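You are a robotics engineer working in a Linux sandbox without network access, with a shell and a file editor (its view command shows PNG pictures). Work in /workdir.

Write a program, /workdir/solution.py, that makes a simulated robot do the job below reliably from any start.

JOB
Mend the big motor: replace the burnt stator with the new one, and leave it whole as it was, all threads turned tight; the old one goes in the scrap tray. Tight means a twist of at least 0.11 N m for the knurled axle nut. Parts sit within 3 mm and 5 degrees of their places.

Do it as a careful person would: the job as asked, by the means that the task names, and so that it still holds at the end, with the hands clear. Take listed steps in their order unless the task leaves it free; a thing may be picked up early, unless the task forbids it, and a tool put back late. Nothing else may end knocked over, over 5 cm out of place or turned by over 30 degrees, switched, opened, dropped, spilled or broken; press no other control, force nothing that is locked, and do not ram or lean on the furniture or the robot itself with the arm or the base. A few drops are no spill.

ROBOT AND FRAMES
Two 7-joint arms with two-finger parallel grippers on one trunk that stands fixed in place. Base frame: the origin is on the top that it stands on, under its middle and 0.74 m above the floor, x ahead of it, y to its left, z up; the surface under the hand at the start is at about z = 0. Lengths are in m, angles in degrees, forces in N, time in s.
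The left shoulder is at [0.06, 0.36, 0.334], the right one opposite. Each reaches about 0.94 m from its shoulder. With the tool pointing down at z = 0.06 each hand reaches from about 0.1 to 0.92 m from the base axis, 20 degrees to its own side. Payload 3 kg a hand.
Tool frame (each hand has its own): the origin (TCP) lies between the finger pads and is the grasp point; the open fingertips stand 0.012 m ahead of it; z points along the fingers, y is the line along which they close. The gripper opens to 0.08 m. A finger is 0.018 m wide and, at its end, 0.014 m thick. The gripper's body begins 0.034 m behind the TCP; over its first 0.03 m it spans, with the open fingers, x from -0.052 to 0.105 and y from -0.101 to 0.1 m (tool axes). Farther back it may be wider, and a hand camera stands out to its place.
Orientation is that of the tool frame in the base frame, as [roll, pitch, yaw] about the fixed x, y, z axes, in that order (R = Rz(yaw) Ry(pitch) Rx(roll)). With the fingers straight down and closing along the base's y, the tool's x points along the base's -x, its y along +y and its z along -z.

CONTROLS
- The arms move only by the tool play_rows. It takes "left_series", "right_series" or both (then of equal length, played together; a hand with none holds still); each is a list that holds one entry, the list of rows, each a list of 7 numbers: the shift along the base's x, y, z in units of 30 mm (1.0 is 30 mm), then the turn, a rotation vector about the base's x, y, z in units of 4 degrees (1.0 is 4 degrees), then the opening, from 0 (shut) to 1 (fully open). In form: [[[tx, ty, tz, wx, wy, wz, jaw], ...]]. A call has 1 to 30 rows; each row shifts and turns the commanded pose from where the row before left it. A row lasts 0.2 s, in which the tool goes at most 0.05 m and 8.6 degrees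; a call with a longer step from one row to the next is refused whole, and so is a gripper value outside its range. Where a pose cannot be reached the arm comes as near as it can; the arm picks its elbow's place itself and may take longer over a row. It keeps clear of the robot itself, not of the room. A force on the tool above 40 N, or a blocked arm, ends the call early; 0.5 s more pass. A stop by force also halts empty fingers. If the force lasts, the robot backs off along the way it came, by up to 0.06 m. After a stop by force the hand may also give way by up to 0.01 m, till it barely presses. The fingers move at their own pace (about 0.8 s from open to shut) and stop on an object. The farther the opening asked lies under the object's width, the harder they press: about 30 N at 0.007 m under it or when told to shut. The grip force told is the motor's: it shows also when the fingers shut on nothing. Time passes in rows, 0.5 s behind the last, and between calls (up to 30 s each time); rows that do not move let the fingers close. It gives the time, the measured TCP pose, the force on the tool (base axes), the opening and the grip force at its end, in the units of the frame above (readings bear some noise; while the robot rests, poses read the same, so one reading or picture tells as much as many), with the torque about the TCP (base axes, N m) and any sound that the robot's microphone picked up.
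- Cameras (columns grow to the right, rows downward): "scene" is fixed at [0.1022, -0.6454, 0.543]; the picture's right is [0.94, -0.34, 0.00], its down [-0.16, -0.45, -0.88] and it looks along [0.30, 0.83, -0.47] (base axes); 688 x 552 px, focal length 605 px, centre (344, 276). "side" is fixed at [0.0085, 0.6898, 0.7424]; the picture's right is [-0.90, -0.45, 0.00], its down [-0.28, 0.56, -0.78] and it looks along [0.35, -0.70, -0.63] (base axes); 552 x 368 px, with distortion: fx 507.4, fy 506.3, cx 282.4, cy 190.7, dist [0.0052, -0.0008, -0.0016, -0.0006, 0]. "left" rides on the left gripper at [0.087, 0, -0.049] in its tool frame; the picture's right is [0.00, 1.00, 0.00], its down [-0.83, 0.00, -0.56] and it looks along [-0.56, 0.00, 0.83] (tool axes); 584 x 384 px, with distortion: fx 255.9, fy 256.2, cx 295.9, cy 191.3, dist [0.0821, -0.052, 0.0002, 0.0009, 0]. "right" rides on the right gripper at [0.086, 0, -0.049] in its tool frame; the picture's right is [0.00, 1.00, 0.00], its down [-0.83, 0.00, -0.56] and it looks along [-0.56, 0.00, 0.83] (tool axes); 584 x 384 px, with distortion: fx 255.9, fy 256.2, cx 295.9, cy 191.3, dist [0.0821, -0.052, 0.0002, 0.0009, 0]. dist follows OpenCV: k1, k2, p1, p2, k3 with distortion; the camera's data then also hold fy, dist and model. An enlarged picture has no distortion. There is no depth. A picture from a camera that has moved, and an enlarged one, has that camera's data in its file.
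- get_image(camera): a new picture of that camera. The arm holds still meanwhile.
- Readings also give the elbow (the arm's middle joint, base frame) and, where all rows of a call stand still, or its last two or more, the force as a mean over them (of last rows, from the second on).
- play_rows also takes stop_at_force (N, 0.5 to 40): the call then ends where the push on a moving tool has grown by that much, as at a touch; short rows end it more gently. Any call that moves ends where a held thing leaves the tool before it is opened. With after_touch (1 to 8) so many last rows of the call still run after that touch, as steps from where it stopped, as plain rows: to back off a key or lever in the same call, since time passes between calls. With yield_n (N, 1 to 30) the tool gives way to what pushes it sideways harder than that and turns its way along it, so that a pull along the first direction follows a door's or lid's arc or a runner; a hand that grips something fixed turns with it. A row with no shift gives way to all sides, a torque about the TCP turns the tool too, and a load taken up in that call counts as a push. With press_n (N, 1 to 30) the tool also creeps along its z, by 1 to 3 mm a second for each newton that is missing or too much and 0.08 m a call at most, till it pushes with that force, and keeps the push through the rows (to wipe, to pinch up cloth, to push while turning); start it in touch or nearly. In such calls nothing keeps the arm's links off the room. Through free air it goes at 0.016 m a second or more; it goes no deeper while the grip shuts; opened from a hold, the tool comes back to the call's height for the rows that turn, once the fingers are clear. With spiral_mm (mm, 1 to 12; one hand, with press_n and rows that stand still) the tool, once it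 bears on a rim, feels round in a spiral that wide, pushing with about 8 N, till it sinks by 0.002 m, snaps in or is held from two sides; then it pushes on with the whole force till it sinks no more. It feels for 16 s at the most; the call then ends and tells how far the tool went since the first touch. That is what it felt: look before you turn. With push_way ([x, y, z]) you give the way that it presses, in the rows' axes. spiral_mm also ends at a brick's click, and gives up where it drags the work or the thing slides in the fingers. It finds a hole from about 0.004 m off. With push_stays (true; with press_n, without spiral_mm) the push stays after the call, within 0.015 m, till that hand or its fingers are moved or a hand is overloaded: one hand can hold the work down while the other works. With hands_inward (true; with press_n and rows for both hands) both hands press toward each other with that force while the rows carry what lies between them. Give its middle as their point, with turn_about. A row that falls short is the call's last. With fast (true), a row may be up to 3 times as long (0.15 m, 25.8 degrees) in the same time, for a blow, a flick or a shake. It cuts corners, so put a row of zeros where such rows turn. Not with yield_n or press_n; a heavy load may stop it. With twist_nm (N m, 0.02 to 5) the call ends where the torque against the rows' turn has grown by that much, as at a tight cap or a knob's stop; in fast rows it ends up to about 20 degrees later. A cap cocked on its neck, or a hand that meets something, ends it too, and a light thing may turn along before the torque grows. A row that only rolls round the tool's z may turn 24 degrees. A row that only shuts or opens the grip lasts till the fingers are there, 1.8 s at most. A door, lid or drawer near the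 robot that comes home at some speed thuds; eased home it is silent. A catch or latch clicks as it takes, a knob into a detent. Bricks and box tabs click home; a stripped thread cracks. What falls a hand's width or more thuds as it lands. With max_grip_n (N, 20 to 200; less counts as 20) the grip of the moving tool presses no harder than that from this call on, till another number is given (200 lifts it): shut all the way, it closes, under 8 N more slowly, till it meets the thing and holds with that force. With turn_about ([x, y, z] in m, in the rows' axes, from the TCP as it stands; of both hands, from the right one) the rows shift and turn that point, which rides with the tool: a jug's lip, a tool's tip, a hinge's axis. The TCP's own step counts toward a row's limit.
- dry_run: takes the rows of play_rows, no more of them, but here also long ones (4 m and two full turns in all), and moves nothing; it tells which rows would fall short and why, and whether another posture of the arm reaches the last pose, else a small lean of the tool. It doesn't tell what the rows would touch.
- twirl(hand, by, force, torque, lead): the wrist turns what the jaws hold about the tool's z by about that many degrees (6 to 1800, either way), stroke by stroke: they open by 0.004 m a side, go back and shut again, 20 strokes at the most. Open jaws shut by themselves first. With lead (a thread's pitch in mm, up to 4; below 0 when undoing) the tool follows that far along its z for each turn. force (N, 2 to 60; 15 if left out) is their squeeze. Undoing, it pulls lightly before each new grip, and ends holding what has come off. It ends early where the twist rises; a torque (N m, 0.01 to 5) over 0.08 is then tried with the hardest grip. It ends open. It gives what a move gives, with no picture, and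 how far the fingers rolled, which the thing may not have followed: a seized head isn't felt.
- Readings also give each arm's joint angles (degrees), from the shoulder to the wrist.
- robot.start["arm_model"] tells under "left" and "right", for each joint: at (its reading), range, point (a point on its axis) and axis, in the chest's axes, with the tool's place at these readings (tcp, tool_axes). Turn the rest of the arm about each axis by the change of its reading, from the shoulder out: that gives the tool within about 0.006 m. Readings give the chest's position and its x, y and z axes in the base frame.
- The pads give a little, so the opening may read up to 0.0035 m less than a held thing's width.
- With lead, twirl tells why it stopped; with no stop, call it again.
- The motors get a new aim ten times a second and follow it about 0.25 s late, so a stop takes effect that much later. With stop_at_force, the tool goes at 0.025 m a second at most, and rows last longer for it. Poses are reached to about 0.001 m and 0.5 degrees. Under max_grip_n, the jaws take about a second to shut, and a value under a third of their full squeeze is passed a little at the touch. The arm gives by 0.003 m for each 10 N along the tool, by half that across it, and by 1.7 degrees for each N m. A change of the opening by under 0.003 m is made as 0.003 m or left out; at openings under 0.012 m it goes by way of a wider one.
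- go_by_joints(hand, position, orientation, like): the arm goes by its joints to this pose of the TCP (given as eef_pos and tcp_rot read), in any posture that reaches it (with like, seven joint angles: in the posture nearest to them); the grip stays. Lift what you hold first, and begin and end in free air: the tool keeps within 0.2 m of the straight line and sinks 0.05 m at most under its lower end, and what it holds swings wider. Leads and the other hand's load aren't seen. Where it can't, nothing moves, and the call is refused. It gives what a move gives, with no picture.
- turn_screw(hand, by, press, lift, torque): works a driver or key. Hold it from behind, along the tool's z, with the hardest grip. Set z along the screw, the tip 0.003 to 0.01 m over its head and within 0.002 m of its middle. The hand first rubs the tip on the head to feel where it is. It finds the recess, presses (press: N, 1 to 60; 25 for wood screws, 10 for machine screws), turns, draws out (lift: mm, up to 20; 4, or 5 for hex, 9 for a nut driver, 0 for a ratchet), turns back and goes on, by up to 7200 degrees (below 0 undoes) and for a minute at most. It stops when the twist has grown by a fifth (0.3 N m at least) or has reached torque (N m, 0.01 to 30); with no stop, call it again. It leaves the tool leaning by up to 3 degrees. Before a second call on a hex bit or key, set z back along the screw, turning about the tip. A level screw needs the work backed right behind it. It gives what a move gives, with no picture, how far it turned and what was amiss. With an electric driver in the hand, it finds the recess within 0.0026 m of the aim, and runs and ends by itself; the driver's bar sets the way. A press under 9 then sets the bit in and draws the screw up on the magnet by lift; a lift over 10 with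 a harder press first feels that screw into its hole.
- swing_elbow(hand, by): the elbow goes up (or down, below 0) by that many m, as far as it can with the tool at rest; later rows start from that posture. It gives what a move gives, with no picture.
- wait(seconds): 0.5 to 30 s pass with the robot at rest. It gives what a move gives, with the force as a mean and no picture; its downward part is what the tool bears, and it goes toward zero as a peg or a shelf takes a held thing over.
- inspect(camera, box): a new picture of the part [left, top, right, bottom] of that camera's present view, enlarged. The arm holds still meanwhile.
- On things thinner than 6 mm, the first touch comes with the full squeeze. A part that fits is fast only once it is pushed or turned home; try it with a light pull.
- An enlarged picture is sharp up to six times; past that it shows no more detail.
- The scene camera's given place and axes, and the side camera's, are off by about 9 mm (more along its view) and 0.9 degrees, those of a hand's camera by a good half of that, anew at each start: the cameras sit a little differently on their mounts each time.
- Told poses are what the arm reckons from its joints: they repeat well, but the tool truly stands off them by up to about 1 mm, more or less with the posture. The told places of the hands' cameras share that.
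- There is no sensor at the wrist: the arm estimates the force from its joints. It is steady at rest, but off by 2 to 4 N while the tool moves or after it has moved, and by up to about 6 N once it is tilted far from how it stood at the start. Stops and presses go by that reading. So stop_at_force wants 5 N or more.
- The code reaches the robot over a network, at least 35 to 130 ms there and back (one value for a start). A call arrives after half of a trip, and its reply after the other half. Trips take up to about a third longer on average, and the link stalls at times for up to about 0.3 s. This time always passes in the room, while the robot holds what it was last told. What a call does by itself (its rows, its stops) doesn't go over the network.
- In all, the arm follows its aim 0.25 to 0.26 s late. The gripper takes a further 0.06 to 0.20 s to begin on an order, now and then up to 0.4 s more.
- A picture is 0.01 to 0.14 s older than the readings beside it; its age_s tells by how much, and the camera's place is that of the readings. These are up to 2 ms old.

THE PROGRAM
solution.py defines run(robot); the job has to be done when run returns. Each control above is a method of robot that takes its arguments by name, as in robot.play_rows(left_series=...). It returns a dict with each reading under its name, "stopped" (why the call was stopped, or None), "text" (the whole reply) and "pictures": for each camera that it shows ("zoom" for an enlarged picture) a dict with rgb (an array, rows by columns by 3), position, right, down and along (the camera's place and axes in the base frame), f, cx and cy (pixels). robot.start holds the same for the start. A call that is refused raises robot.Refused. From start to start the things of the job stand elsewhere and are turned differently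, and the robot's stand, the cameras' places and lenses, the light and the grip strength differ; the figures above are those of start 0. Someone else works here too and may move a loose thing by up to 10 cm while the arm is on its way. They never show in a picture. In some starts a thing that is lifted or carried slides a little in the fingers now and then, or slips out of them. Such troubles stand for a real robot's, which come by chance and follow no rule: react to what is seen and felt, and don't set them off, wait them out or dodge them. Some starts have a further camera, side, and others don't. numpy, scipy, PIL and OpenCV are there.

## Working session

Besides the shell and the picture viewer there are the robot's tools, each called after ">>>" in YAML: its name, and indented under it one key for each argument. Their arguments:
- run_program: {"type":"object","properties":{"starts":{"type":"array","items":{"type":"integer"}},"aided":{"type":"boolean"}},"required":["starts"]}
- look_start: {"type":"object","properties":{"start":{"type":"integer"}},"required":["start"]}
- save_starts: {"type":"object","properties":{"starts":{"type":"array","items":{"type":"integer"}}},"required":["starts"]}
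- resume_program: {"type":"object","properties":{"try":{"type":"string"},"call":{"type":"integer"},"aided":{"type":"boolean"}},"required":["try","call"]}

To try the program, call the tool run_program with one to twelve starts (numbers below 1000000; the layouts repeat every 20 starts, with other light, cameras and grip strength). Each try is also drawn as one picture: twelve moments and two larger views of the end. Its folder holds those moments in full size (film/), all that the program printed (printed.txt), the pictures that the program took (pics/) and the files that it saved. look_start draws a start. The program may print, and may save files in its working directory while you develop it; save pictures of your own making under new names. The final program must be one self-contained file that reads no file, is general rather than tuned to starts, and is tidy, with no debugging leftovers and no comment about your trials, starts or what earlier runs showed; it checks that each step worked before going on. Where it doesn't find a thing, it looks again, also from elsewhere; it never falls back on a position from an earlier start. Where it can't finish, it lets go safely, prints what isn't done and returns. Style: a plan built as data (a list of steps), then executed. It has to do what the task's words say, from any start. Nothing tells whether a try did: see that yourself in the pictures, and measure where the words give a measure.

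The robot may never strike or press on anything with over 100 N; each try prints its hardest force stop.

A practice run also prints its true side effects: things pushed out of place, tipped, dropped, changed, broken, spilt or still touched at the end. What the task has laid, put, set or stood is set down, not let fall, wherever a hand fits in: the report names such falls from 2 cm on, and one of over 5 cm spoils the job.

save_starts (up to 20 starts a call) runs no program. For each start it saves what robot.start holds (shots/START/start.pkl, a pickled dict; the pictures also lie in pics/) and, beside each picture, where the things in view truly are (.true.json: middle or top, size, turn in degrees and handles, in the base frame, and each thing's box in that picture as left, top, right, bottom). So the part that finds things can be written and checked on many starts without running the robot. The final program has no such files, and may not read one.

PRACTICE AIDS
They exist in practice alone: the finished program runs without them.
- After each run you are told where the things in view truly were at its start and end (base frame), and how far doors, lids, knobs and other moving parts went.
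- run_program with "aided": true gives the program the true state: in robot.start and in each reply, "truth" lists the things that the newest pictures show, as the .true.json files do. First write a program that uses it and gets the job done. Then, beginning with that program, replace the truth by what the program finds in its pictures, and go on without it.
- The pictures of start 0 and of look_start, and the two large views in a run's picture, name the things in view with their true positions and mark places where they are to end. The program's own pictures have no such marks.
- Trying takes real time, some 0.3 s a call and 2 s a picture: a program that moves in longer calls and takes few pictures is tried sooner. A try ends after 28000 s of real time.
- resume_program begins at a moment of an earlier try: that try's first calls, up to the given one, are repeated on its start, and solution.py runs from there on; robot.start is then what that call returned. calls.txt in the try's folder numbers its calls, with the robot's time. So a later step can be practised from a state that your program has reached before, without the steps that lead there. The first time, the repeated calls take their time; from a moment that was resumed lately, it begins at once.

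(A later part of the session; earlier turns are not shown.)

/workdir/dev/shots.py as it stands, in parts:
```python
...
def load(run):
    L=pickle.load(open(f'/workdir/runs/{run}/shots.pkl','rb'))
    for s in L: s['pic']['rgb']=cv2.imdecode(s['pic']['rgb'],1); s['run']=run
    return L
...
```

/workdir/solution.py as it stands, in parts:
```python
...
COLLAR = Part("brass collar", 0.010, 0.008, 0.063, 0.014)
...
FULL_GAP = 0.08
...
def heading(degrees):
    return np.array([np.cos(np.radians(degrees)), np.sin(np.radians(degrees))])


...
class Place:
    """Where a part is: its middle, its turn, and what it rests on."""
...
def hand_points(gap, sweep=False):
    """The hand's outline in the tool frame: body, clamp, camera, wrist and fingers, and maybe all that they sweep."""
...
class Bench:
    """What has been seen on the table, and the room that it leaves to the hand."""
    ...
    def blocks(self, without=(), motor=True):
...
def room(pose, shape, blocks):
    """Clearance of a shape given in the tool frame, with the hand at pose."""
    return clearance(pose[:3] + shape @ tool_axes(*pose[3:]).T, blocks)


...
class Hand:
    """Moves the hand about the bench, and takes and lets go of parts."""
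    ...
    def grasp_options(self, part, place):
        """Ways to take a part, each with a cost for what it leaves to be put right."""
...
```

```bash
cd /workdir/dev; cat src/55_moves.py
```

```text
class Hand:
    """Moves the hand about the bench, and takes and lets go of parts."""

    def __init__(self, arm, bench):
        self.arm, self.bench = arm, bench
        self.held = None        # Part
        self.grip = None        # Grip
        self.shunned = []       # poses in which a grasp has failed
        self.bumps = {}         # Part -> where it met something unseen as it was set down

    def shape(self, wider=0.0):
        """The hand with what it holds, in the tool frame."""
        points = hand_points(max(self.arm.gap + wider, 0.01))
        if self.held:
            points = np.vstack([points, self.grip.offset + part_points(self.held) @ self.grip.axes.T])
        return points

    def way_over(self, *corners):
        """Up, across by the corners and down, no higher than the obstacles call for."""
        shape, blocks = self.shape(), [low for low in self.bench.blocks() if low.top < HIGH]
        z = max(corner[2] for corner in corners)
        for start, end in zip(corners, corners[1:]):
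            span = end - start
            count = int(max(np.linalg.norm(span[:2]) / 0.015, np.abs(span[3:]).max() / 8)) + 2
            for pose in np.linspace(start, end, count):
                while z < HIGH and room(at_height(pose, z), shape, blocks) < (0.012 if count > 2 else 0.002):
                    z += 0.01
        return [at_height(corner, z) for corner in corners] + [corners[-1]]

    def way_to(self, goal, then=()):
        """The simplest way to a pose that the arm can follow, if there is one."""
        start = self.arm.pose
        detours = [[], [at_height(goal, max(goal[2], OPEN_SPACE[2]))],
                   [np.array([*goal[:3], *start[3:]])], [np.array([*start[:3], *goal[3:]])],
                   [np.array([*OPEN_SPACE, *start[3:]]), np.array([*OPEN_SPACE, *goal[3:]])]]
        inward = np.array([*(0.12 * heading(bearing_of(SHOULDER - start[:3]))), 0, 0, 0])
        for draw_back, detour in product((False, True), detours):
            way = self.way_over(start, start + inward)[:-1] if draw_back else [start]
            way += self.way_over(way[-1], *detour, goal)
            if self.arm.reaches([*way, *then]):
                return way
            if np.linalg.norm(start[:2] - SHOULDER[:2]) < 0.55 and detour is detours[-1]:
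                break
        return None

    def travel(self, goal):
        way = self.way_to(goal)
        if not way:
            raise Setback("the arm has no way there")
        for pose in way:
            self.arm.move(pose)

    def best(self, options, shape, blocks, least=0.002):
        """The cheapest of the (cost, pose, ...) options that has room for a shape and can be reached."""
        refused = list(self.shunned)
        queue = [(cost + strain(pose), number, None) for number, (cost, pose, *_) in enumerate(options)]
        heapq.heapify(queue)
        while queue and len(refused) < len(self.shunned) + 40:
            cost, number, heeded = heapq.heappop(queue)
            pose = options[number][1]
            if heeded is None:
                space = room(pose, shape, blocks)
                if space >= least:
                    heapq.heappush(queue, (cost + 15 * max(0, 0.015 - space), number, 0))
            elif heeded < len(refused):
                unlike = np.linalg.norm((refused[heeded:] - pose) / [0.06, 0.06, 0.06, 40, 30], axis=1)
                heapq.heappush(queue, (cost + 0.2 * np.maximum(0, 1 - unlike).sum(), number, len(refused)))
            elif self.way_to(at_height(pose, pose[2] + 0.045), then=[pose]):
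                return options[number][1:]
            else:
                refused.append(pose)
        return None

    def aim_camera(self, point, distance):
        """Look down on a point as straight as the arm allows; tell whether it got there."""
        point, options = np.array([*point, 0])[:3], []
        for lean, yaw, more in product((18, 34, 0), yaws_at(point, 30), (0, 0.04, 0.08)):
            stand = point - tool_axes(yaw, lean) @ (CAMERA + (distance + more) * SIGHT)
            options.append((abs(lean - 18) / 150 + abs(yaw - 90) / 500 + 3 * more, np.array([*stand, yaw, lean])))
        choice = self.best(options, self.shape(), self.bench.blocks(), 0.012)
        if choice:
            self.travel(choice[0])
        return bool(choice)

    def grasp_options(self, part, place):
        """Ways to take a part, each with a cost for what it leaves to be put right."""
        yaws, lying = yaws_at(place.centre), 20 < place.tip < 160
        askew = dict.fromkeys(yaws, 0)
        if part is PROPELLER or lying:
            square, period = (place.yaw + 90 * (not lying), 180) if part is PROPELLER else (place.yaw, 90)
            askew = {yaw + more: 0.2 * bool(more)
                     for yaw in snapped(yaws, square, period) for more in range(-30, 31, 15)}
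        underside = max(0, place.centre[2] - part.half_height(place.tip))
        hold = part.radius + 0.003 if 45 < place.tip < 135 else part.hold
        most = min(max(0.007, part.height / 4), 2 * part.half_height(place.tip) - 0.004)
        liked = 90 if place.mounted else self.arm.pose[3]
        for lean, shift in [(part.lean, 0)] if place.mounted else product(LEANS, np.linspace(-most, most, 5)):
            z = underside + max(hold, fingertip_depth(lean) + 0.0015)
            for yaw, cost in askew.items():
                pose = np.array([*(place.centre[:2] + shift * heading(yaw)), z, yaw, lean])
                grip = Grip.on(place, pose)
                cost += 30 * abs(shift - most * lying * place.axes[:2, 2] @ heading(yaw)) + abs(yaw - liked) / 3000
                cost += grip.tip(grip.lean) / 30 if place.tip > 20 else 0.6 * (lean != part.lean or shift != 0)
                yield cost, pose, grip

    def grasp_for(self, part, place, without=()):
        """The hand's pose and the grip for taking a part; off centre, to sweep it out of a corner, if need be."""
        options = list(self.grasp_options(part, place))
        if part.two_sided and part is not NUT and place.tip > 45:
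            options += self.grasp_options(part, place.flipped)
        blocks = self.bench.blocks((part, *without), motor=not place.mounted)
        choice = self.best(options, hand_points(part.opening), blocks)
        if choice or place.mounted:
            return choice
        aside = (FULL_GAP - part.opening) / 2
        options = [(cost, pose + [*(side * aside * heading(pose[3] + 90)), 0, 0, 0], grip)
                   for cost, pose, grip in options for side in (-1, 1)]
        return self.best(options, hand_points(FULL_GAP, sweep=True), blocks, least=0.0005)

    def lower_round(self, part, place, pose):
        """Bring the open fingers down round a part."""
        self.arm.set_gap(part.opening + 2 * abs((place.centre - pose[:3])[:2] @ heading(pose[3] + 90)))
        top = max(place.centre[2] + part.half_height(place.tip), AXLE_TOP * place.mounted)
        self.arm.move(at_height(pose, top + 0.022), step=0.02)
        self.arm.feel(pose[2], force=8)
        if self.arm.point[2] > pose[2] + 0.002:
            self.shunned.append(pose)
            raise Setback("the hand did not get down round it")

    def shut_on(self, part, place):
        self.arm.set_gap(0)
        least, most = 2 * part.radius - 0.005, 2 * part.radius + 0.002
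        if place.tip:
            least, most = min(least, part.height - 0.005), part.opening - 0.008
        if not least < self.arm.gap < most:
            self.shunned.append(self.arm.pose)
            if not place.mounted:
                del self.bench.places[part]
            raise Setback(f"the fingers shut to {self.arm.gap:.4f} m")

    def lift(self, part, place, grip):
        """Lift a gripped part off the axle, or off the table and out from under the motor."""
        self.held, self.grip, self.arm.held_gap = part, grip, self.arm.gap
        del self.bench.places[part]
        pose, outward = self.arm.pose, (self.arm.point + self.arm.axes @ grip.offset)[:2] - self.bench.axle
        under = FLANGE_RADIUS + part.opening / 2 - np.linalg.norm(outward)
        if under > 0 and not place.mounted:
            self.arm.move(pose + [0, 0, 0.003, 0, 0])
            self.arm.move(pose + [*(under * heading(bearing_of(outward))), 0.003, 0, 0], step=0.005)
        rise = AXLE_TOP + 0.012 - place.centre[2] + part.height / 2 if place.mounted else 0
        if self.arm.feel(self.arm.point[2] + max(rise, 0.015), force=30):
            self.arm.held_gap, self.bench.places[part] = None, place
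            raise Setback("it does not come free")

    def run_thread(self, way, **options):
        """Twirl the nut down (way 1) or up (way -1) its thread; tell why that ended, if it found an end."""
        pose, travel = self.arm.pose, 0
        while travel < 1.5 * (THREAD_START - NUT.seat):
            reply = self.arm.twirl(1800 * way, **options)
            if reply["stopped"]:
                return reply["stopped"]
            travel += max(360, abs(reply["fingers rolled"])) / 360 * THREAD_PITCH / 1000
            z = np.clip(pose[2] - way * travel, NUT.seat + NUT.hold, THREAD_START + NUT.hold)
            self.arm.move(np.array([*pose[:2], z, self.arm.pose[3], 0]), step=0.01)
        return None

    def slide_down(self, home, slack):
        """Lower the hand to home, feeling for the hole wherever the part catches; tell whether it got there."""
        for _ in range(4):
            touched = self.arm.feel(home - 0.002)
            if not touched or self.arm.point[2] < home + slack:
                return True
            self.arm.press(6 if self.held is NUT else 8, spiral_mm=4)
        return False

    def standing_pose(self, spot, yaw):
        """The hand's pose in which the held part, as upright as may be, touches down at a spot."""
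        grip = self.grip
        pose = grip.hand_pose(spot + [0, 0, self.held.half_height(grip.tip(grip.lean))], yaw)
        return at_height(pose, max(pose[2], spot[2] + fingertip_depth(grip.lean)))

    def set_down(self, spot, yaw):
        """Lower the held part until it stands, and let go; the first time that it stands too high, keep it."""
        pose, tip = self.standing_pose(spot, yaw), self.grip.tip(self.grip.lean)
        self.arm.move(at_height(pose, self.arm.pose[2]), step=0.02)
        last_touch = np.inf
        while self.arm.feel(pose[2] - 0.001, force=5) and pose[2] + 0.003 < self.arm.point[2] < last_touch - 0.002:
            last_touch = self.arm.point[2]
        if self.arm.point[2] > pose[2] + 0.004 and self.held not in self.bumps:
            self.bumps[self.held] = spot[:2]
            raise Setback("something lies where it was to stand")
        yaw, tip = (yaw + self.grip.spin, 0) if tip < 45 else (bearing_of(self.arm.axes @ self.grip.axes[:, 2]), tip)
        self.let_go(self.held, Place(spot + [0, 0, self.held.half_height(tip)], yaw, tip))

    def let_go(self, part, place):
        self.held, self.bench.places[part] = None, place
        self.arm.set_gap(self.arm.gap + RELEASE)
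        top = max(place.centre[2] + part.half_height(place.tip), AXLE_TOP * place.mounted)
        self.arm.move(at_height(self.arm.pose, max(top + 0.03, self.arm.point[2] + 0.045)), step=0.02)

    def back_off(self):
        """After a setback: loosen the fingers unless they still carry a part, rise, and get out of any dead end."""
        if not self.arm.held_gap:
            self.held = None
            self.arm.set_gap(self.arm.gap + RELEASE)
        self.arm.feel(max(self.arm.point[2], AXLE_TOP + 0.05), force=15)
        self.arm.take_aim()
        if not self.way_to(np.array([*OPEN_SPACE, 90, 0])):
            self.arm.unwind()
```

```bash
cd /workdir/dev; cat src/60_job.py
```

```text
class Job:
    """The steps of the plan."""

    def __init__(self, robot):
        self.arm = Arm(robot)
        self.bench = Bench()
        self.eyes = Eyes(self.arm, self.bench)
        self.hand = Hand(self.arm, self.bench)
        self.fitted = set()     # the parts that are back on the motor for good
        self.found = {part: [] for part in LOOKS}   # where searches have ended
        self.shifted = set()    # the parts that were moved out of another's way

    # ---- finding and taking

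    def sightings(self, part, near):
        """Places where a part seems to be: near a point, round the motor, then all over."""
        round_motor = [self.bench.axle + 0.07 * heading(angle) for angle in (270, 150, 30)]
        all_over = sorted(np.array([*product((0.1, 0.28, 0.46), (-0.35, -0.15, 0.05, 0.25, 0.45))]),
                          key=lambda point: np.linalg.norm(point - near[:2]))
        for point in [near[:2], *round_motor, *all_over]:
            if np.linalg.norm(point - self.bench.axle) < WORK_RADIUS and self.hand.aim_camera(point, FAR):
                for rough in self.eyes.find(part, point):
                    self.hand.aim_camera(rough.centre, NEAR + part.height)
                    yield from filter(None, [self.eyes.measure(part, rough)])

    def search(self, part, near):
        """Look for a part that is not where it was, with less trust in what an earlier search came up with."""
        print(f"  looking for the {part.name}")
        self.bench.places.pop(part, None)
        best, most = None, 0
        for seen in self.sightings(part, near):
            trust = seen.score - 0.08 * sum(np.linalg.norm(seen.centre - centre) < 0.008 for centre in self.found[part])
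            if trust > most:
                best, most = seen, trust
            if trust > SURE:
                break
        if not best:
            raise Unfinished(f"the {part.name} is nowhere to be seen")
        self.found[part].append(best.centre)
        return best

    def look_for(self, name, marks, near):
        """Find a large thing by its marks from afar, and look at it again from nearer by."""
        for point in [near, *TABLE_VIEWS]:
            aimed = self.hand.aim_camera(point, FAR)
            rough = aimed and self.eyes.locate(marks, np.array(point), 0.14, self.hand.shape())
            if rough:
                self.hand.aim_camera(rough.centre, MIDWAY)
                return self.eyes.locate(marks, rough.centre, 0.03, self.hand.shape()) or rough
        raise Unfinished(f"the {name} is nowhere to be seen")

    def look_at(self, part):
        """See from here where a part is, and search if it is not in its place."""
        place = self.bench.places[part]
        self.bench.places[part] = self.eyes.measure(part, place) or self.search(part, place.centre)
        return self.bench.places[part]

    def hover_over(self, part):
        """Poise the hand over a part; give the pose and the grip for taking it."""
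        place = self.bench.places[part]
        choice = self.hand.grasp_for(part, place)
        if not choice:
            raise OutOfReach(f"the hand cannot get at the {part.name}")
        self.hand.travel(at_height(choice[0], max(choice[0][2] + 0.045, AXLE_TOP + 0.03 if place.mounted else 0.07)))
        return choice

    def reach_round(self, part):
        """Look until the part is seen under the poised hand, and bring the fingers down round it."""
        for _ in range(TRIES):
            expected = self.bench.places[part]
            pose, grip = self.hover_over(part)
            poised, seen = self.arm.pose, self.look_at(part)
            shift, swing = seen.centre - expected.centre, wrap(seen.yaw - expected.yaw, 180)
            turned = (part is PROPELLER or 20 < seen.tip < 160) and abs(swing) > 5
            if np.linalg.norm(shift) < 0.004 and abs(seen.tip - expected.tip) < 10 and not turned:
                if np.any(self.arm.pose != poised):
                    self.hand.travel(poised)
                pose = pose + [*shift, 0, 0]
                self.hand.lower_round(part, seen, pose)
                return seen, grip if seen.tip else Grip.on(seen, pose)
        raise Unfinished(f"the {part.name} does not stay where it is seen")

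    def fetch(self, part):
        """Take a part from wherever it is and lift it free."""
        place, grip = self.reach_round(part)
        if part is NUT and place.mounted:
            self.hand.run_thread(-1)
        self.hand.shut_on(part, place)
        self.hand.lift(part, place, grip)

    def check_grip(self):
        """See how the held part sits in the fingers now; tell whether it could go on the axle so."""
        part, grip = self.hand.held, self.hand.grip
        if grip.tip(part.lean) > 8:
            return False
        seen = self.eyes.in_hand(part, grip)
        if seen is None:
            self.arm.stand(3)
            return False
        self.hand.grip = seen
        aside, _, z = tool_axes(0, seen.lean) @ seen.offset
        deeper = z + part.hold - part.height / 2
        return seen.tip(part.lean) < 4 and abs(aside) < 0.0035 and -0.005 < deeper < 0.002

    # ---- putting down

    def parking_options(self):
        """Free spots near the motor, away from the tray, the new stator and what has fallen."""
        part, bench, grip = self.hand.held, self.bench, self.hand.grip
        keep_free = [bench.tray.centre[:2], *self.hand.bumps.values()]
        keep_free += [place.centre[:2] for other, place in bench.places.items()
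                      if not place.mounted and (other is NEW_STATOR or not self.is_parked(other, place))]
        berth = 0.13 if part.height > 0.02 else 0.075
        blocks, outline, here = bench.blocks(), part_points(part)[::3] * [1, 1, 0], self.arm.pose
        for distance in np.arange(0.10, WORK_RADIUS - 0.03, 0.015):
            for angle in np.arange(0, 360, 0.9 / distance):
                spot = np.array([*(bench.axle + distance * heading(angle)), 0])
                space, bare = clearance(spot[None], blocks), bench.table.bare_round(spot[None])
                if space < part.radius + 0.028 or bare < 0.03:
                    continue
                cost = (distance + np.linalg.norm(spot[:2] - here[:2])) / 2
                if grip.tip(grip.lean) > 45:
                    # A part that is left on its side has to be taken again, at another lean.
                    cost += 3 * max(0, 0.11 - min(space, bare)) + 3 * strain(np.array([*spot, 90, 0]))
                for yaw in yaws_at(spot, 20):
                    points = spot + outline @ turn("z", yaw + grip.spin).T
                    if part is PROPELLER and min(clearance(points, blocks), bench.table.bare_round(points)) < 0.02:
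                        continue
                    gaps = [np.linalg.norm(points[:, :2] - other, axis=1).min() for other in keep_free]
                    crowding = 2 * sum(max(0, berth - gap) for gap in gaps)
                    yield cost + crowding + abs(yaw - here[3]) / 1500, self.hand.standing_pose(spot, yaw), spot

    def stand_at(self, spot, yaw):
        self.hand.travel(self.hand.standing_pose(spot + [0, 0, 0.03], yaw))
        self.check_grip()
        self.hand.set_down(spot, yaw)

    def park(self):
        """Stand the held part on a free spot of the table."""
        part = self.hand.held
        choice = self.hand.best(list(self.parking_options()), self.hand.shape(RELEASE), self.bench.blocks(), 0.008)
        if not choice:
            raise Unfinished(f"there is no free spot for the {part.name}")
        pose, spot = choice
        self.stand_at(spot, pose[3])

    def lay_in_tray(self):
        """Stand the held part on the floor of the tray."""
        for _ in range(TRIES):
            tray, options = self.bench.tray, []
            for yaw, shift in product(snapped(yaws_at(tray.centre), tray.yaw, 10), (0, 0.008)):
                spot = np.array([*(tray.centre[:2] - shift * heading(yaw)), TRAY_FLOOR])
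                options.append((shift + abs(yaw - self.arm.pose[3]) / 3000, self.hand.standing_pose(spot, yaw), spot))
            choice = self.hand.best(options, self.hand.shape(RELEASE), self.bench.blocks(), -0.001)
            if not choice or self.hand.grip.tip(self.hand.grip.lean) > 20:
                return self.park()
            pose, spot = choice
            self.hand.travel(at_height(pose, pose[2] + 0.05))
            if self.eyes.sees_tray(self.hand.shape()):
                return self.stand_at(spot, pose[3])
            self.find_tray()
        raise Unfinished("the tray does not stay where it is seen")

    def mount(self):
        """Slide the held part down the axle to its seat; stand it down first if it is held badly."""
        part, bench, hand = self.hand.held, self.bench, self.hand
        if not self.check_grip():
            return self.park()
        seat = bench.on_axle(part, THREAD_START if part is NUT else None)
        over = bench.on_axle(part, AXLE_TOP + 0.006).centre
        yaws = snapped(yaws_at(over), seat.yaw - hand.grip.spin, part.period)
        options = [(abs(yaw - 90) / 3000, hand.grip.hand_pose(seat.centre, yaw)) for yaw in yaws]
        choice = hand.best(options, self.hand.shape(RELEASE), bench.blocks(motor=False))
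        if not choice:
            raise Unfinished(f"the hand cannot get at the motor with the {part.name}")
        yaw = choice[0][3]
        hand.travel(hand.grip.hand_pose(over + [0, 0, 0.008], yaw))
        if not self.check_grip():
            return self.park()
        yaw = snapped(yaw, seat.yaw - hand.grip.spin, part.period)[0]
        self.arm.move(hand.grip.hand_pose(over, yaw), step=0.02)
        if not hand.slide_down(hand.grip.hand_pose(seat.centre, yaw)[2], 0.004):
            hand.back_off()
            return self.park()
        seated = bench.on_axle(part)
        if part is NUT:
            hand.held, bench.places[part] = None, seat
            if not hand.run_thread(1, torque=0.15):
                print("  the nut spins without taking the thread, as it does when upside down")
                seated = seated.flipped
        hand.let_go(part, seated)

    def tighten(self):
        """Turn the nut on in a fresh grip until the wrist measures more than the twist asked for."""
        for torque in TIGHT * np.array([1.6, 1.4, 1.2]):
            self.reach_round(NUT)
            outcome = self.arm.twirl(720, torque=float(torque))["stopped"] or ""
            self.arm.move(at_height(self.arm.pose, AXLE_TOP + 0.045), step=0.02)
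            if "torque asked for" in outcome:
                print(f"  the nut bears a twist of {torque:.2f} N m")
                return
        raise Setback("the nut is not tight")

    def push_home(self):
        """Press on the propeller's dome until it snaps in, and try it with a light pull."""
        for force in (30, 33, 36):
            pose, _ = self.hover_over(PROPELLER)
            dome = PROPELLER.seat + PROPELLER.height + fingertip_depth(0)
            self.arm.set_gap(0)
            self.arm.feel(dome + 0.001)
            self.arm.feel(dome - 0.022, force, pace=0.0015)
            self.arm.move(at_height(pose, dome + 0.015), step=0.01)
            self.arm.set_gap(PROPELLER.opening)
            self.hand.shut_on(PROPELLER, self.reach_round(PROPELLER)[0])
            gripped, start = self.arm.point[2], self.arm.pose
            self.arm.play(np.linspace(start, start + [0, 0, 0.003, 0, 0], 5)[1:])
            rise = self.arm.stand(2)["right_eef_pos"][2] - gripped
            self.arm.move(start, step=0.002)
            self.hand.let_go(PROPELLER, self.bench.on_axle(PROPELLER))
            if rise < 0.0015:
                return
        raise Unfinished("the propeller does not snap in")

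    def bring(self, part, deliver, arrived):
        """Fetch a part and deliver it, again after each setback, until it is seen to be there.

        Gives False if other parts had to be moved first.
        """
        for _ in range(2 * TRIES):
            try:
                if not self.hand.held:
                    if part not in self.bench.places:
                        self.bench.places[part] = self.search(part, self.arm.point)
                    if arrived(part, self.bench.places[part]):
                        return True
                    self.fetch(part)
                deliver()
                self.look_at(part)
            except Setback as setback:
                print(f"  {part.name}: {setback}")
                self.hand.back_off()
            except OutOfReach:
                self.make_room(part)
                return False
        raise Unfinished(f"the {part.name} could not be brought to its place")

    def move_aside(self, part):
        was = self.bench.places[part].centre
        self.shifted.add(part)
        self.bring(part, self.park, lambda _, now: np.linalg.norm(now.centre - was) > 0.02)

    def make_room(self, part):
        """Move what keeps the hand from a part: a loose neighbour, or else the top one on the axle."""
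        places, place = self.bench.places, self.bench.places[part]
        mounted = [other for other in places if places[other].mounted]
        for other in [other for other in places if other not in {part, *mounted, *self.shifted}]:
            if self.hand.grasp_for(part, place, without=[other]):
                return self.move_aside(other)
        if not mounted or place.mounted or np.linalg.norm(place.centre[:2] - self.bench.axle) > 0.09:
            raise Unfinished(f"the hand cannot get at the {part.name}")
        self.take_off(max(mounted, key=lambda other: other.seat + other.height))
        self.move_aside(part)

    # ---- checks

    def is_parked(self, part, place):
        on_table = place.centre[2] - part.height / 2 < PLATE_TOP / 2
        return on_table and not place.tip

    def is_in_tray(self, part, place):
        return self.bench.level_at(place.centre) == TRAY_FLOOR and place.centre[2] < TRAY_RIM

    def is_seated(self, part, place):
        return place.mounted and not place.tip and abs(place.centre[2] - part.height / 2 - part.seat) < 0.002

    # ---- the plan's steps

    def clear_left_arm(self):
        """Swing the left arm round until it points away from the work."""
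        for angle, reach in ((45, 0.5), (90, 0.6), (135, 0.6)):
            point = [*(LEFT_SHOULDER + reach * heading(angle)), 0.45]
            reply = self.arm.call("go_by_joints", hand="left", position=[float(v) for v in point],
                                  orientation=[180, 0, 180 + angle], like=[-angle, 10, 0, 100, 0, 70, 0])
            if np.linalg.norm(np.subtract(point, reply["left_eef_pos"])) > 0.05:
                raise Unfinished("the left arm did not get out of the way")

    def survey(self):
        for point in TABLE_VIEWS:
            self.hand.aim_camera(point, FAR)
            self.eyes.overviews.append(self.eyes.wide(self.hand.shape()))
        motor = self.eyes.survey()
        self.eyes.set_motor(motor[:2], 0, 0)

    def calibrate(self):
        motor, views = self.look_for("motor", PLATE_MARKS, self.bench.axle), []
        self.eyes.set_motor(motor.centre[:2], motor.yaw, motor.yaw)
        for z, yaw, lean in MOTOR_VIEWS:
            options = [(abs(swing) / 100 + 5 * rise, np.array([*self.bench.axle, z + rise, yaw + swing, lean]))
                       for swing in range(-45, 46, 15) for rise in (0, 0.02, 0.05)]
            choice = self.hand.best(options, self.hand.shape(), self.bench.blocks(), 0.008)
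            if choice:
                self.hand.travel(choice[0])
                views.append(self.eyes.close(np.array([*self.bench.axle, 0.06]), 0.19))
        if len(views) < 3 or not self.eyes.calibrate(views):
            raise Setback("the motor could not be measured")

    def find_tray(self):
        self.bench.tray = self.look_for("tray", TRAY_MARKS, self.bench.tray.centre)

    def find_spare(self, part):
        table = self.bench.table
        marks = [(LOOKS[part].face[0], ring(0.018, part.height, 12)), ("table", ring(0.035, 0, 12))]
        _, likeliest = table.best_place(marks, [0], table.distance_from(self.bench.axle) < WORK_RADIUS)
        self.bench.places[part] = self.search(part, likeliest.centre)

    def take_off(self, part):
        self.fitted.discard(part)
        while not self.bring(part, self.park, self.is_parked):
            print(f"  room was made for the {part.name}")

    def scrap(self, part):
        if not self.bring(part, self.lay_in_tray, self.is_in_tray):
            raise Setback("room had to be made for it first")

    def check_scrap(self, part):
        for _ in range(TRIES):
            self.find_tray()
            if self.is_in_tray(part, self.look_at(part)):
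                return
            self.scrap(part)
        raise Unfinished(f"the {part.name} does not stay in the tray")

    def put_on(self, part):
        """Seat a part, and first any that belong under it and had to come off again."""
        for _ in range(TRIES):
            missing = [other for other in NEW_MOTOR[:NEW_MOTOR.index(part) + 1] if other not in self.fitted]
            if not missing:
                return
            if self.bring(missing[0], self.mount, self.is_seated):
                secure = {NUT: self.tighten, PROPELLER: self.push_home}.get(missing[0])
                if secure:
                    secure()
                self.fitted.add(missing[0])
        raise Unfinished(f"the {part.name} could not be seated")

    def withdraw(self):
        self.arm.move(at_height(self.arm.pose, max(self.arm.pose[2], OPEN_SPACE[2])))

    # ---- carrying out the plan

    def attempt(self, step, *arguments):
        """Carry out a step, again if it meets a setback."""
        for _ in range(3):
            try:
                return getattr(self, step)(*arguments)
            except Setback as setback:
                print(f"  {setback}")
                self.hand.back_off()
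        raise Unfinished("it failed three times")

    def let_down(self):
        """Lower the held part onto whatever is under it, and let go."""
        self.arm.feel(fingertip_depth(self.arm.pose[4]), force=5)
        self.arm.held_gap = None
        self.hand.back_off()

    def give_up(self):
        """Stand down what the hand holds, and take the hand clear."""
        for step in ("park", "let_down", "withdraw"):
            try:
                if self.hand.held or step == "withdraw":
                    self.attempt(step)
            except Exception as trouble:
                print(f"could not {step.replace('_', ' ')}: {trouble}")


def run(robot):
    job = Job(robot)
    for number, (title, *step) in enumerate(PLAN):
        print(f"step {number + 1}: {title}")
        try:
            job.attempt(*step)
        except Exception as trouble:
            print(f"stopped: {trouble!r}")
            job.give_up()
            print("not done: " + "; ".join(title for title, *_ in PLAN[number:]))
            return
    print("done: the motor is whole again with the new stator, and the burnt one is in the tray")
```

```bash
cd /workdir; ls runs/042_start103 runs/042_start103/pics | head -80; tail -45 runs/042_start103/calls.txt | cut -c1-220
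```

```text
runs/042_start103:
calls.txt
film
film.png
pics
printed.txt
solution.py

runs/042_start103/pics:
000_left.json
000_left.png
000_right.json
000_right.png
000_scene.json
000_scene.png
000_side.json
000_side.png
010_right.json
010_right.png
014_right.json
014_right.png
018_right.json
018_right.png
024_right.json
024_right.png
028_right.json
028_right.png
034_right.json
034_right.png
039_right.json
039_right.png
044_right.json
044_right.png
050_zoom.json
050_zoom.png
056_zoom.json
056_zoom.png
061_zoom.json
061_zoom.png
065_zoom.json
065_zoom.png
071_zoom.json
071_zoom.png
076_zoom.json
076_zoom.png
082_right.json
082_right.png
088_right.json
088_right.png
094_zoom.json
094_zoom.png
095_zoom.json
095_zoom.png
101_zoom.json
101_zoom.png
106_zoom.json
106_zoom.png
120_zoom.json
120_zoom.png
125_zoom.json
125_zoom.png
131_zoom.json
131_zoom.png
149_zoom.json
149_zoom.png
154_zoom.json
154_zoom.png
159_zoom.json
159_zoom.png
170_zoom.json
170_zoom.png
174_zoom.json
174_zoom.png
179_zoom.json
179_zoom.png
190_zoom.json
190_zoom.png
194_zoom.json
194_zoom.png
200_zoom.json
233 450.6 s play_rows
234 450.7 s inspect
235 452.1 s play_rows
236 453.5 s play_rows
237 455.3 s play_rows
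238 456.6 s play_rows
239 458.0 s play_rows
240 458.1 s inspect
241 458.3 s dry_run
242 458.4 s dry_run
243 460.2 s play_rows
244 462.3 s play_rows
245 462.4 s inspect
246 463.7 s play_rows
247 468.7 s play_rows
248 470.1 s play_rows
249 471.8 s play_rows
250 471.9 s inspect
251 472.2 s dry_run
252 472.3 s dry_run
253 474.2 s play_rows
254 475.8 s play_rows
255 475.9 s inspect
256 477.3 s play_rows
257 478.7 s play_rows
258 480.7 s play_rows
259 482.2 s play_rows
260 483.6 s play_rows
261 490.2 s play_rows
262 492.1 s play_rows
263 492.2 s dry_run
264 492.3 s dry_run
265 492.4 s dry_run
266 494.5 s play_rows
267 496.1 s play_rows
268 496.2 s inspect
269 498.0 s inspect
270 498.1 s inspect
271 498.6 s inspect
272 499.2 s dry_run
273 499.2 s dry_run
274 500.8 s play_rows
275 503.4 s play_rows
276 503.5 s inspect
277 534.4 s play_rows
```

```bash
cd /workdir/dev; cat src/20_arm.py; cat t_room.py; cat build.sh
```

```text
class Arm:
    """The right arm: straight moves, moves that feel for a touch, and the fingers."""

    def __init__(self, robot):
        self.robot = robot
        self.state = robot.start
        self.jaw = 1.0
        self.held_gap = None    # the opening while a part is carried
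        self.aim_point, self.aim_axes = self.point, self.axes

    @property
    def point(self):
        return np.array(self.state["right_eef_pos"])

    @property
    def axes(self):
        return Rotation.from_euler("xyz", self.state["right_tcp_rot"], degrees=True).as_matrix()

    @property
    def gap(self):
        return self.state["right_finger_gap"]

    @property
    def pose(self):
        """The pose that the arm is aiming at."""
        axes = self.aim_axes
        yaw = bearing_of([axes[1, 1], -axes[0, 1]])
        by_joints = bearing_of(self.point - SHOULDER) - self.state["right_joint angles"][6]
        lean = bearing_of([-axes[2, 2], axes[2, 0]])
        return np.array([*self.aim_point, by_joints + wrap(yaw - by_joints), lean])

    def call(self, control, **arguments):
        reply = getattr(self.robot, control)(**arguments)
        if "right_eef_pos" in reply:
            self.state = reply
        if self.held_gap and ("left the tool" in (reply["stopped"] or "") or self.gap < 0.6 * self.held_gap):
            self.held_gap = None
            self.take_aim()
            raise Slip("it slipped out of the fingers")
        return reply

    def take_aim(self, share=1.0):
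        """Draw the aim that rows start from toward the measured pose."""
        swing = Rotation.from_matrix(self.axes @ self.aim_axes.T).as_rotvec()
        self.aim_axes = Rotation.from_rotvec(share * swing).as_matrix() @ self.aim_axes
        self.aim_point = self.aim_point + share * (self.point - self.aim_point)

    def rows_to(self, poses):
        rows, point, axes = [], self.aim_point, self.aim_axes
        for pose in poses:
            next_axes = tool_axes(*pose[3:])
            swing = Rotation.from_matrix(next_axes @ axes.T).as_rotvec(degrees=True)
            rows.append([float(v) for v in (*(pose[:3] - point) / 0.03, *swing / 4, self.jaw)])
            point, axes = pose[:3], next_axes
        return rows

    def play(self, poses, **options):
        """Go through the poses; tell why the arm stopped, if it did."""
        for first in range(0, len(poses), 30):
            batch = poses[first:first + 30]
            reply = self.call("play_rows", right_series=[self.rows_to(batch)], **options)
            self.aim_point, self.aim_axes = batch[-1][:3], tool_axes(*batch[-1][3:])
            if reply["stopped"]:
                return reply["stopped"]
        return None

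    def move(self, goal, step=0.035):
        """Go straight through free air, starting and ending gently."""
        for _ in range(2):
            span = goal - self.pose
            if np.abs(span / [0.0004, 0.0004, 0.001, 0.5, 0.5]).max() < 1:
                return
            count = int(np.ceil(max(np.linalg.norm(span[:3]) / step, np.linalg.norm(span[3:]) / 7.5))) + 2
            rise = np.arange(1, count + 1)
            pace = np.minimum(3, np.minimum(rise, rise[::-1]))
            stopped = self.play(self.pose + np.outer(np.cumsum(pace) / pace.sum(), span))
            if not stopped and np.linalg.norm(self.point - goal[:3]) < 0.003:
                return self.take_aim(0.25)
            self.take_aim()
            if stopped:
                raise Setback(f"the arm was {stopped}")
        raise Setback("the arm fell short")

    def feel(self, z, force=6, pace=0.004):
        """Go straight up or down to z; tell whether a touch ended the move."""
        start = self.pose
        gently = z + np.clip(start[2] - z, 0, 0.006)
        heights = [*np.linspace(start[2], gently, int(abs(gently - start[2]) / pace) + 2)[1:],
                   *np.linspace(gently, z, int((gently - z) / 0.0015) + 1)[1:]]
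        if not self.play([at_height(start, height) for height in heights], stop_at_force=force):
            return False
        self.aim_point = np.array([*start[:2], self.point[2]])
        return True

    def unwind(self):
        """Rise as far as the arm goes, then go by the joints into the open, in a posture like the first."""
        self.feel(max(self.point[2], HIGH), force=15)
        self.call("go_by_joints", hand="right", position=[*OPEN_SPACE[:2], HIGH], orientation=[180, 0, 225],
                  like=list(self.robot.start["right_joint angles"]))
        self.take_aim()

    def stand(self, count, **options):
        return self.call("play_rows", right_series=[[[0.0] * 6 + [self.jaw]] * count], **options)

    def press(self, force, rows=5, **options):
        reply = self.stand(rows, press_n=force, push_way=[0, 0, -1], **options)
        self.take_aim()
        return reply

    def twirl(self, by, **options):
        self.held_gap = None
        reply = self.call("twirl", hand="right", by=by, force=30, lead=float(np.sign(by)) * THREAD_PITCH, **options)
        self.take_aim()
        self.jaw = 0.0 if "still held" in (reply["stopped"] or "") else self.gap / FULL_GAP
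        return reply

    def set_gap(self, gap):
        self.held_gap = None
        jaw = float(min(1.0, gap / FULL_GAP))
        if jaw != self.jaw or not jaw:
            self.jaw = jaw
            self.stand(3)

    def reaches(self, poses):
        """Whether the arm can go through these poses, one after another."""
        way, last = [], self.pose
        for pose in poses:
            count = int(max(np.linalg.norm(pose[:3] - last[:3]) / 0.15, abs(pose[3] - last[3]) / 45)) + 1
            way += list(np.linspace(last, pose, count + 1)[1:])
            last = pose
        reply = self.call("dry_run", right_series=[self.rows_to(way)])
        return "right hand would fall short" not in reply
from t_show import *
import re
def bench_of(r):
    L=load(r); b=Bench(); b.axle=true_axle(L); b.plate_yaw=plate_yaw(r); b.tray=tray_of(L); log=open(f'/workdir/runs/{r}/log.txt').read()
    m=re.findall(r'\.survey \S+ Place\(centre=array\(\[(.*?)\]\), yaw=(\S+?),',log)[-1]; b.leaflet=Place(np.array(m[0].split(','),float),float(m[1]))
    for name,c,yaw,tip,mo in re.findall(r'\.place \d+ (.*?) \(array\(\[(.*?)\]\), (\S+), (\S+), (\w+)\)',log): b.places[BYNAME[name]]=Place(np.array(c.split(','),float),float(yaw),float(tip),mo=='True')
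    return b
if __name__=='__main__':
  for a in sys.argv[1:]:
    r,name=a.split(':'); p=[q for q in TRUE if name in q.name][0]; b=bench_of(r); arm=A(); arm.pose=np.array([0,0,0,90,0]); h=Hand(arm,b); pl=b.places[p]
    print(a,pl.centre,'axle',b.axle,'leaflet',b.leaflet.centre,b.leaflet.yaw,'dry',sum('dry_run' in l for l in open(f'/workdir/runs/{r}/trace.txt').read().split('\n')[-60:]))
    O=list(h.grasp_options(p,pl)); shape=hand_points(p.opening); B=b.blocks([p])
    R=np.array([room(o[1],shape,B) for o in O]); print(' options',len(O),'with room',(R>.002).sum())
    seen=set()
    for k in np.argsort(-R):
        if O[k][1][4] in seen: continue
        seen.add(O[k][1][4]); w=np.argmin([room(O[k][1],shape,[x]) for x in B]); print('  ',O[k][1],round(R[k],4),np.round(B[w],3)[[0,1,5,6]])
#!/bin/bash
# build.sh truth|dev|final [extra files]
cd /workdir/dev/src; m=$1; shift
case $m in
 truth) cat 10_data.py 20_arm.py 30_bench.py 50_eyes_truth.py 55_moves.py 60_job.py "$@" 90_probe.py;;
 dev) cat 10_data.py 20_arm.py 30_bench.py 40_vision.py 50_eyes.py 55_moves.py 60_job.py "$@" 90_probe.py;;
 final) cat 10_data.py 20_arm.py 30_bench.py 40_vision.py 50_eyes.py 55_moves.py 60_job.py;;
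esac > /workdir/solution.py
cd /workdir; python3 -c "import solution"
```

```bash
cd /workdir; ls runs/042_start103/pics | grep png | tail -22; python3 - <<'E'
from PIL import Image
import glob,json
fs=sorted(glob.glob('/workdir/runs/042_start103/pics/2*.png'))
fs=[f for f in fs if int(f.split('/')[-1][:3])>=200]
ims=[Image.open(f).convert('RGB') for f in fs]
W=1280;c=5;w=W//c
from PIL import ImageDraw
M=Image.new('RGB',(W,w*((len(ims)+c-1)//c)))
for i,(f,im) in enumerate(zip(fs,ims)):
    im.thumbnail((w,w)); ImageDraw.Draw(im).text((3,3),f.split('/')[-1],fill='yellow'); M.paste(im,(i%c*w,i//c*w))
    j=json.load(open(f[:-3]+'json')); print(f[-12:],j['position'],j['along'])
M.save('/tmp/m.png')
E
```

```text
190_zoom.png
194_zoom.png
200_zoom.png
210_zoom.png
215_zoom.png
220_zoom.png
232_zoom.png
236_zoom.png
241_zoom.png
252_right.png
255_zoom.png
259_zoom.png
263_zoom.png
270_zoom.png
275_zoom.png
280_zoom.png
285_zoom.png
299_zoom.png
300_zoom.png
301_zoom.png
302_zoom.png
307_zoom.png
200_zoom.png [0.2405, 0.0397, 0.1896] [-0.0013, 0.5657, -0.8246]
210_zoom.png [0.2631, -0.0731, 0.0935] [-0.0981, 0.554, -0.8267]
215_zoom.png [0.2631, -0.074, 0.1086] [-0.0976, 0.5536, -0.827]
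220_zoom.png [0.2419, 0.0403, 0.1901] [-0.0047, 0.5574, -0.8303]
232_zoom.png [0.128, -0.0188, 0.0915] [0.0952, 0.5552, -0.8263]
236_zoom.png [0.1277, -0.0193, 0.1068] [0.0963, 0.5549, -0.8264]
241_zoom.png [0.2269, 0.0873, 0.2313] [-0.0095, -0.0289, -0.9995]
52_right.png [0.1313, -0.1682, 0.1645] [-0.0286, -0.0031, -0.9996]
255_zoom.png [0.1314, -0.168, 0.1451] [-0.0287, -0.0027, -0.9995]
259_zoom.png [0.1313, -0.1672, 0.1601] [-0.0264, -0.0108, -0.9996]
263_zoom.png [0.1658, -0.0861, 0.1602] [-0.0089, -0.0271, -0.9996]
270_zoom.png [0.1658, -0.0869, 0.1257] [-0.0087, -0.0268, -0.9996]
275_zoom.png [0.228, 0.0869, 0.2357] [-0.0129, -0.0282, -0.9995]
280_zoom.png [0.2278, 0.087, 0.2312] [-0.0056, -0.0254, -0.9996]
285_zoom.png [0.1055, -0.0123, 0.1186] [0.2435, 0.5075, -0.8265]
299_zoom.png [0.1424, 0.0665, 0.4192] [0.1462, 0.2451, -0.9585]
```

View /tmp/m.png

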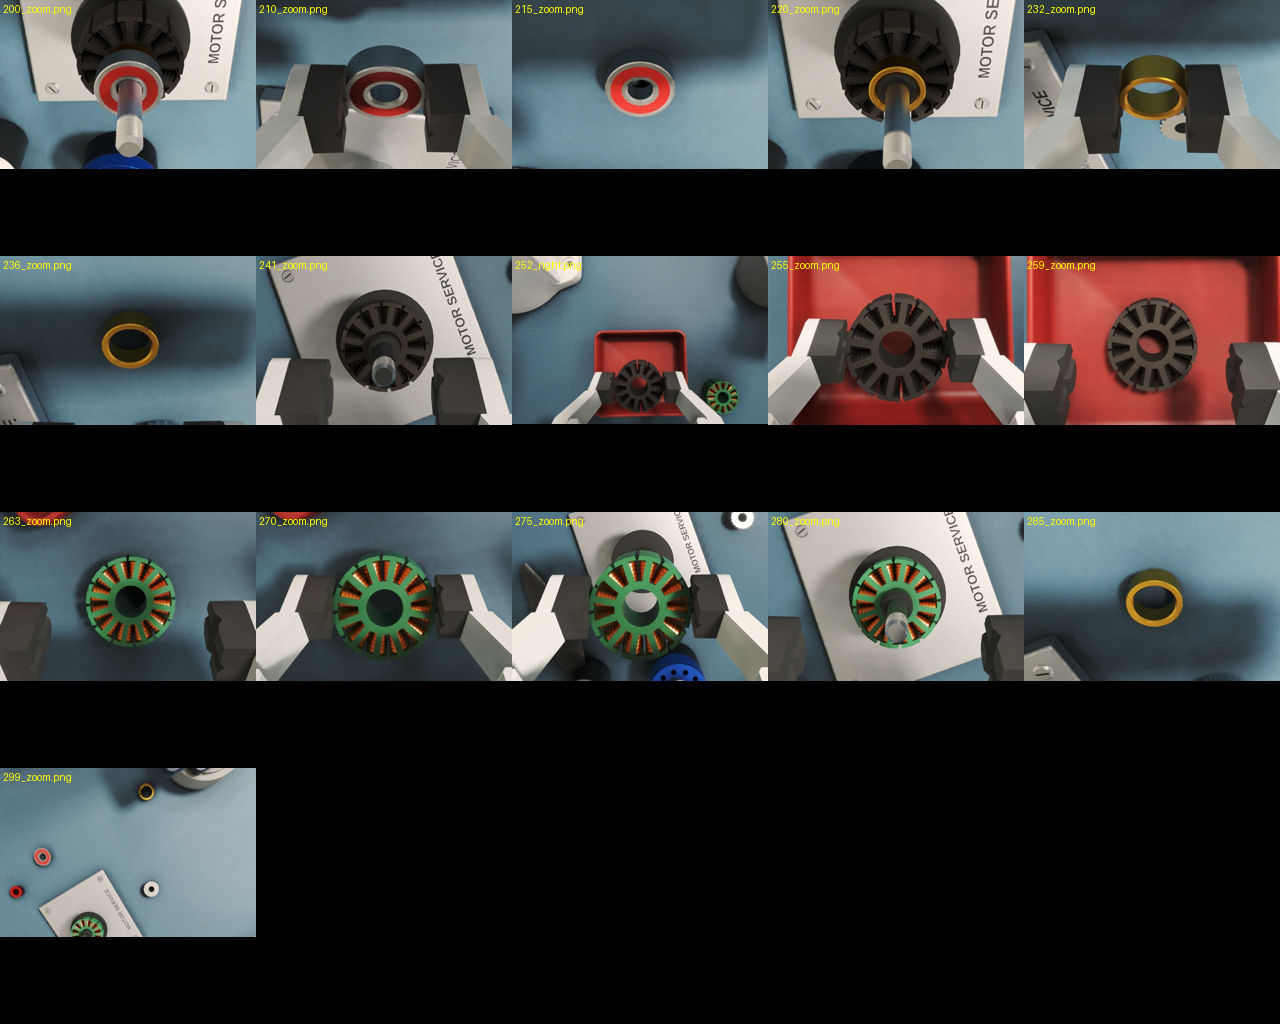

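```bash
cd /workdir/dev; cat t_show.py | head -40; cat t_park.py; cat > t_dead.py <<'E'
import sys; sys.path.insert(0,'/workdir')
from solution import *
import time
class A:
    pose=np.array([0,0,0,90,0]); gap=0.03
    def reaches(self,p): return True
b=Bench(); b.axle=np.array([0.241,0.128]); b.plate_yaw=20; b.tray=Place(np.array([0.17,-0.157,0]),0)
h=Hand(A(),b); p=COLLAR; pl=Place(np.array([0.085,0.013,0.004]))
B=b.blocks([p]); O=list(h.grasp_options(p,pl))
aside=(FULL_GAP-p.opening)/2
for name,O,shape in [('plain',O,hand_points(p.opening)),('sweep',[(c,q+[*(s*aside*heading(q[3]+90)),0,0,0],g) for c,q,g in O for s in (-1,1)],hand_points(FULL_GAP,sweep=True))]:
    t=time.time(); R=np.array([room(o[1],shape,B) for o in O]); print(name,len(O),(R>0).sum(),time.time()-t)
    for k in np.argsort(-R)[:8]:
        w=np.argmin([room(O[k][1],shape,[x]) for x in B]); print('  ',O[k][1].round(3),round(R[k],4),np.round(B[w],3)[[0,1,5,6]])
E
python3 t_dead.py
```

```text
"""t_show.py run:call ... : re-measure with current code, draw truth (green) and fit (magenta)"""
from lib import *
import sys,io,contextlib
class A: pass
def plate_yaw(r):
    for l in list(open(f"/workdir/runs/{r}/log.txt"))[::-1]:
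        if '.calibrate' in l and '[' in l: return float(l.split('[')[1].split(']')[0].split()[2])
    return 0.
def tray_of(L):
    for s in L:
        t=truth(s).get('scrap tray')
        if t: return Place(np.array([*t['centre'][:2],0]),t['yaw']+90)

def eyes_for(s,L,cal,white):
    arm=A(); P=s['pic']; st=s['state']; arm.point=np.array(st['right_eef_pos']); arm.axes=Rotation.from_euler('xyz',st['right_tcp_rot'],degrees=True).as_matrix()
    b=Bench(); b.axle=true_axle(L); b.plate_yaw=plate_yaw(s['run']); b.tray=tray_of(L); e=Eyes(arm,b); e.view=View(P,cal,white); e.close=lambda *a: e.view; return e
def true_pose(t):
    return np.array([*t['centre'][:2],np.mean(t['foot_top_z'])])
def redo(r,s,L,cal,white):
    e=eyes_for(s,L,cal,white); p=BYNAME[s['loc']['part']]; t=truth(s).get(TRUE[p]); got=[]
    orig=Match.fitted
    def f(self,*a,**k): x=orig(self,*a,**k); got.append(x); return x
    Match.fitted=f
    with contextlib.redirect_stdout(io.StringIO()):
        res=e.in_hand(p,Grip(**s['loc']['grip'])) if 'in_hand' in s['path'] else e.measure(p,Place(**s['loc']['place']))
    Match.fitted=orig
    return e,p,t,got,res
if __name__=='__main__':
  ims=[];lab=[]
  for a in sys.argv[1:]:
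    r,ns=a.split(':'); L=load(r); cal=logged_cal(r); white=white_of(L)
    for s in [s for s in L if str(s['n']) in ns.split(',')]:
        e,p,t,got,res=redo(r,s,L,cal,white); v=e.view; im=v.picture['rgb'].copy(); o=f"{r[4:]} {s['n']}"
        if got:
            S=max(got); m=Match(v,p,S.centre); im=draw(v,placed(m.model(S.centre,S.axes,True)[0],S.centre,S.axes)[:,0],im); o+=f" fit {S.score:.2f} tip {np.degrees(np.arccos(S.axes[2,2])):.0f}"
            if t: o+=f" {(1000*(S.centre-true_pose(t))).round()}"
        if t and t['tilt']<3:
            c=true_pose(t); m=Match(v,p,c); S=m.fitted(c,turn('z',t['yaw']+90)); im=draw(v,placed(m.model(S.centre,S.axes,True)[0],S.centre,S.axes)[::2,0],im,(0,255,0)); o+=f" true {S.score:.2f}"
        print(o,[round(float(g.score),2) for g in got],t and (t['centre'],t['tilt'])); ims.append(im); lab.append(o)
  sheet(ims,lab,min(3,len(ims)),.8)
from t_room import *
import re
for r in sys.argv[1:]:
    b=bench_of(r); L=load(r); cal=logged_cal(r); white=white_of(L)
    b.table=TableMap([View(s['pic'],cal,white) for s in L if 'survey' in s['path'][:4]],(0.35,0.05),0.6,0.004)
    j=Job.__new__(Job); j.bench=b; j.arm=A(); pl=b.places.pop(NUT); j.arm.pose=np.array([*pl.centre,200,-20]); j.hand=Hand(j.arm,b); j.hand.held=NUT; j.arm.gap=.021
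    j.hand.grip=Grip.on(Place(pl.centre,200,180),np.array([*pl.centre[:2],0.0155,200,-20]))
    O=list(j.parking_options()); shape=j.hand.shape(RELEASE); B=b.blocks()
    S=sorted(O,key=lambda o:o[0]+strain(o[1])); out=[]
    for o in S:
        if room(o[1],shape,B)>.008:
            out.append(o)
            if len(out)>40: break
    print(r,'axle',b.axle,[(round(float(o[0]+strain(o[1])),2),o[2][:2].round(2).tolist(),int(o[1][3])) for o in out[::13]])
plain 1740 0 1.2589235305786133
   [8.9e-02 1.2e-02 1.4e-02 1.6e+02 0.0e+00] -0.005 [-0.03   0.     0.005  0.105]
   [8.3e-02 1.2e-02 1.6e-02 2.0e+01 3.6e+01] -0.005 [-0.03   0.     0.005  0.105]
   [8.3e-02 1.2e-02 1.6e-02 2.5e+01 3.6e+01] -0.005 [-0.03   0.     0.005  0.105]
   [8.3e-02 1.2e-02 1.6e-02 3.0e+01 3.6e+01] -0.005 [-0.03   0.     0.005  0.105]
   [8.70e-02 1.00e-02 1.40e-02 1.25e+02 0.00e+00] -0.005 [-0.03   0.     0.005  0.105]
   [8.8e-02 1.0e-02 1.4e-02 1.3e+02 0.0e+00] -0.005 [-0.03   0.     0.005  0.105]
   [8.80e-02 1.00e-02 1.40e-02 1.35e+02 0.00e+00] -0.005 [-0.03   0.     0.005  0.105]
   [8.8e-02 1.0e-02 1.4e-02 1.4e+02 0.0e+00] -0.005 [-0.03   0.     0.005  0.105]
sweep 3480 0 2.929689645767212
   [ 9.1e-02  3.5e-02  1.6e-02 -5.0e+00  3.6e+01] -0.002 [-0.03   0.     0.005  0.105]
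   [ 9.1e-02  3.5e-02  1.6e-02 -5.0e+00  4.7e+01] -0.0021 [-0.03   0.     0.005  0.105]
   [ 9.1e-02  3.5e-02  1.6e-02 -5.0e+00  2.0e+01] -0.0021 [-0.03   0.     0.005  0.105]
   [ 8.9e-02  3.5e-02  1.6e-02 -5.0e+00  3.6e+01] -0.0021 [-0.03   0.     0.005  0.105]
   [ 8.9e-02  3.5e-02  1.6e-02 -5.0e+00  4.7e+01] -0.0027 [-0.03   0.     0.005  0.105]
   [ 9.3e-02  3.4e-02  1.6e-02 -1.0e+01  3.6e+01] -0.0029 [-0.03   0.     0.005  0.105]
   [ 8.9e-02  3.5e-02  1.6e-02 -5.0e+00  2.0e+01] -0.0034 [-0.03   0.     0.005  0.105]
   [ 9.3e-02  3.4e-02  1.6e-02 -1.0e+01  4.7e+01] -0.0034 [-0.03   0.     0.005  0.105]
```

```bash
cd /workdir; python3 - <<'E'
from PIL import Image, ImageDraw
import glob
d='/workdir/runs/042_start103/pics/'
fs=[d+f for f in ['299_zoom.png','300_zoom.png','301_zoom.png','302_zoom.png','307_zoom.png','000_side.png']]
M=Image.new('RGB',(1500,700))
for i,f in enumerate(fs):
    im=Image.open(f).convert('RGB'); im.thumbnail((500,350)); ImageDraw.Draw(im).text((3,3),f.split('/')[-1],fill='yellow'); M.paste(im,(i%3*500,i//3*350))
M.save('/tmp/m.png')
E
```

```text
(no output)
```

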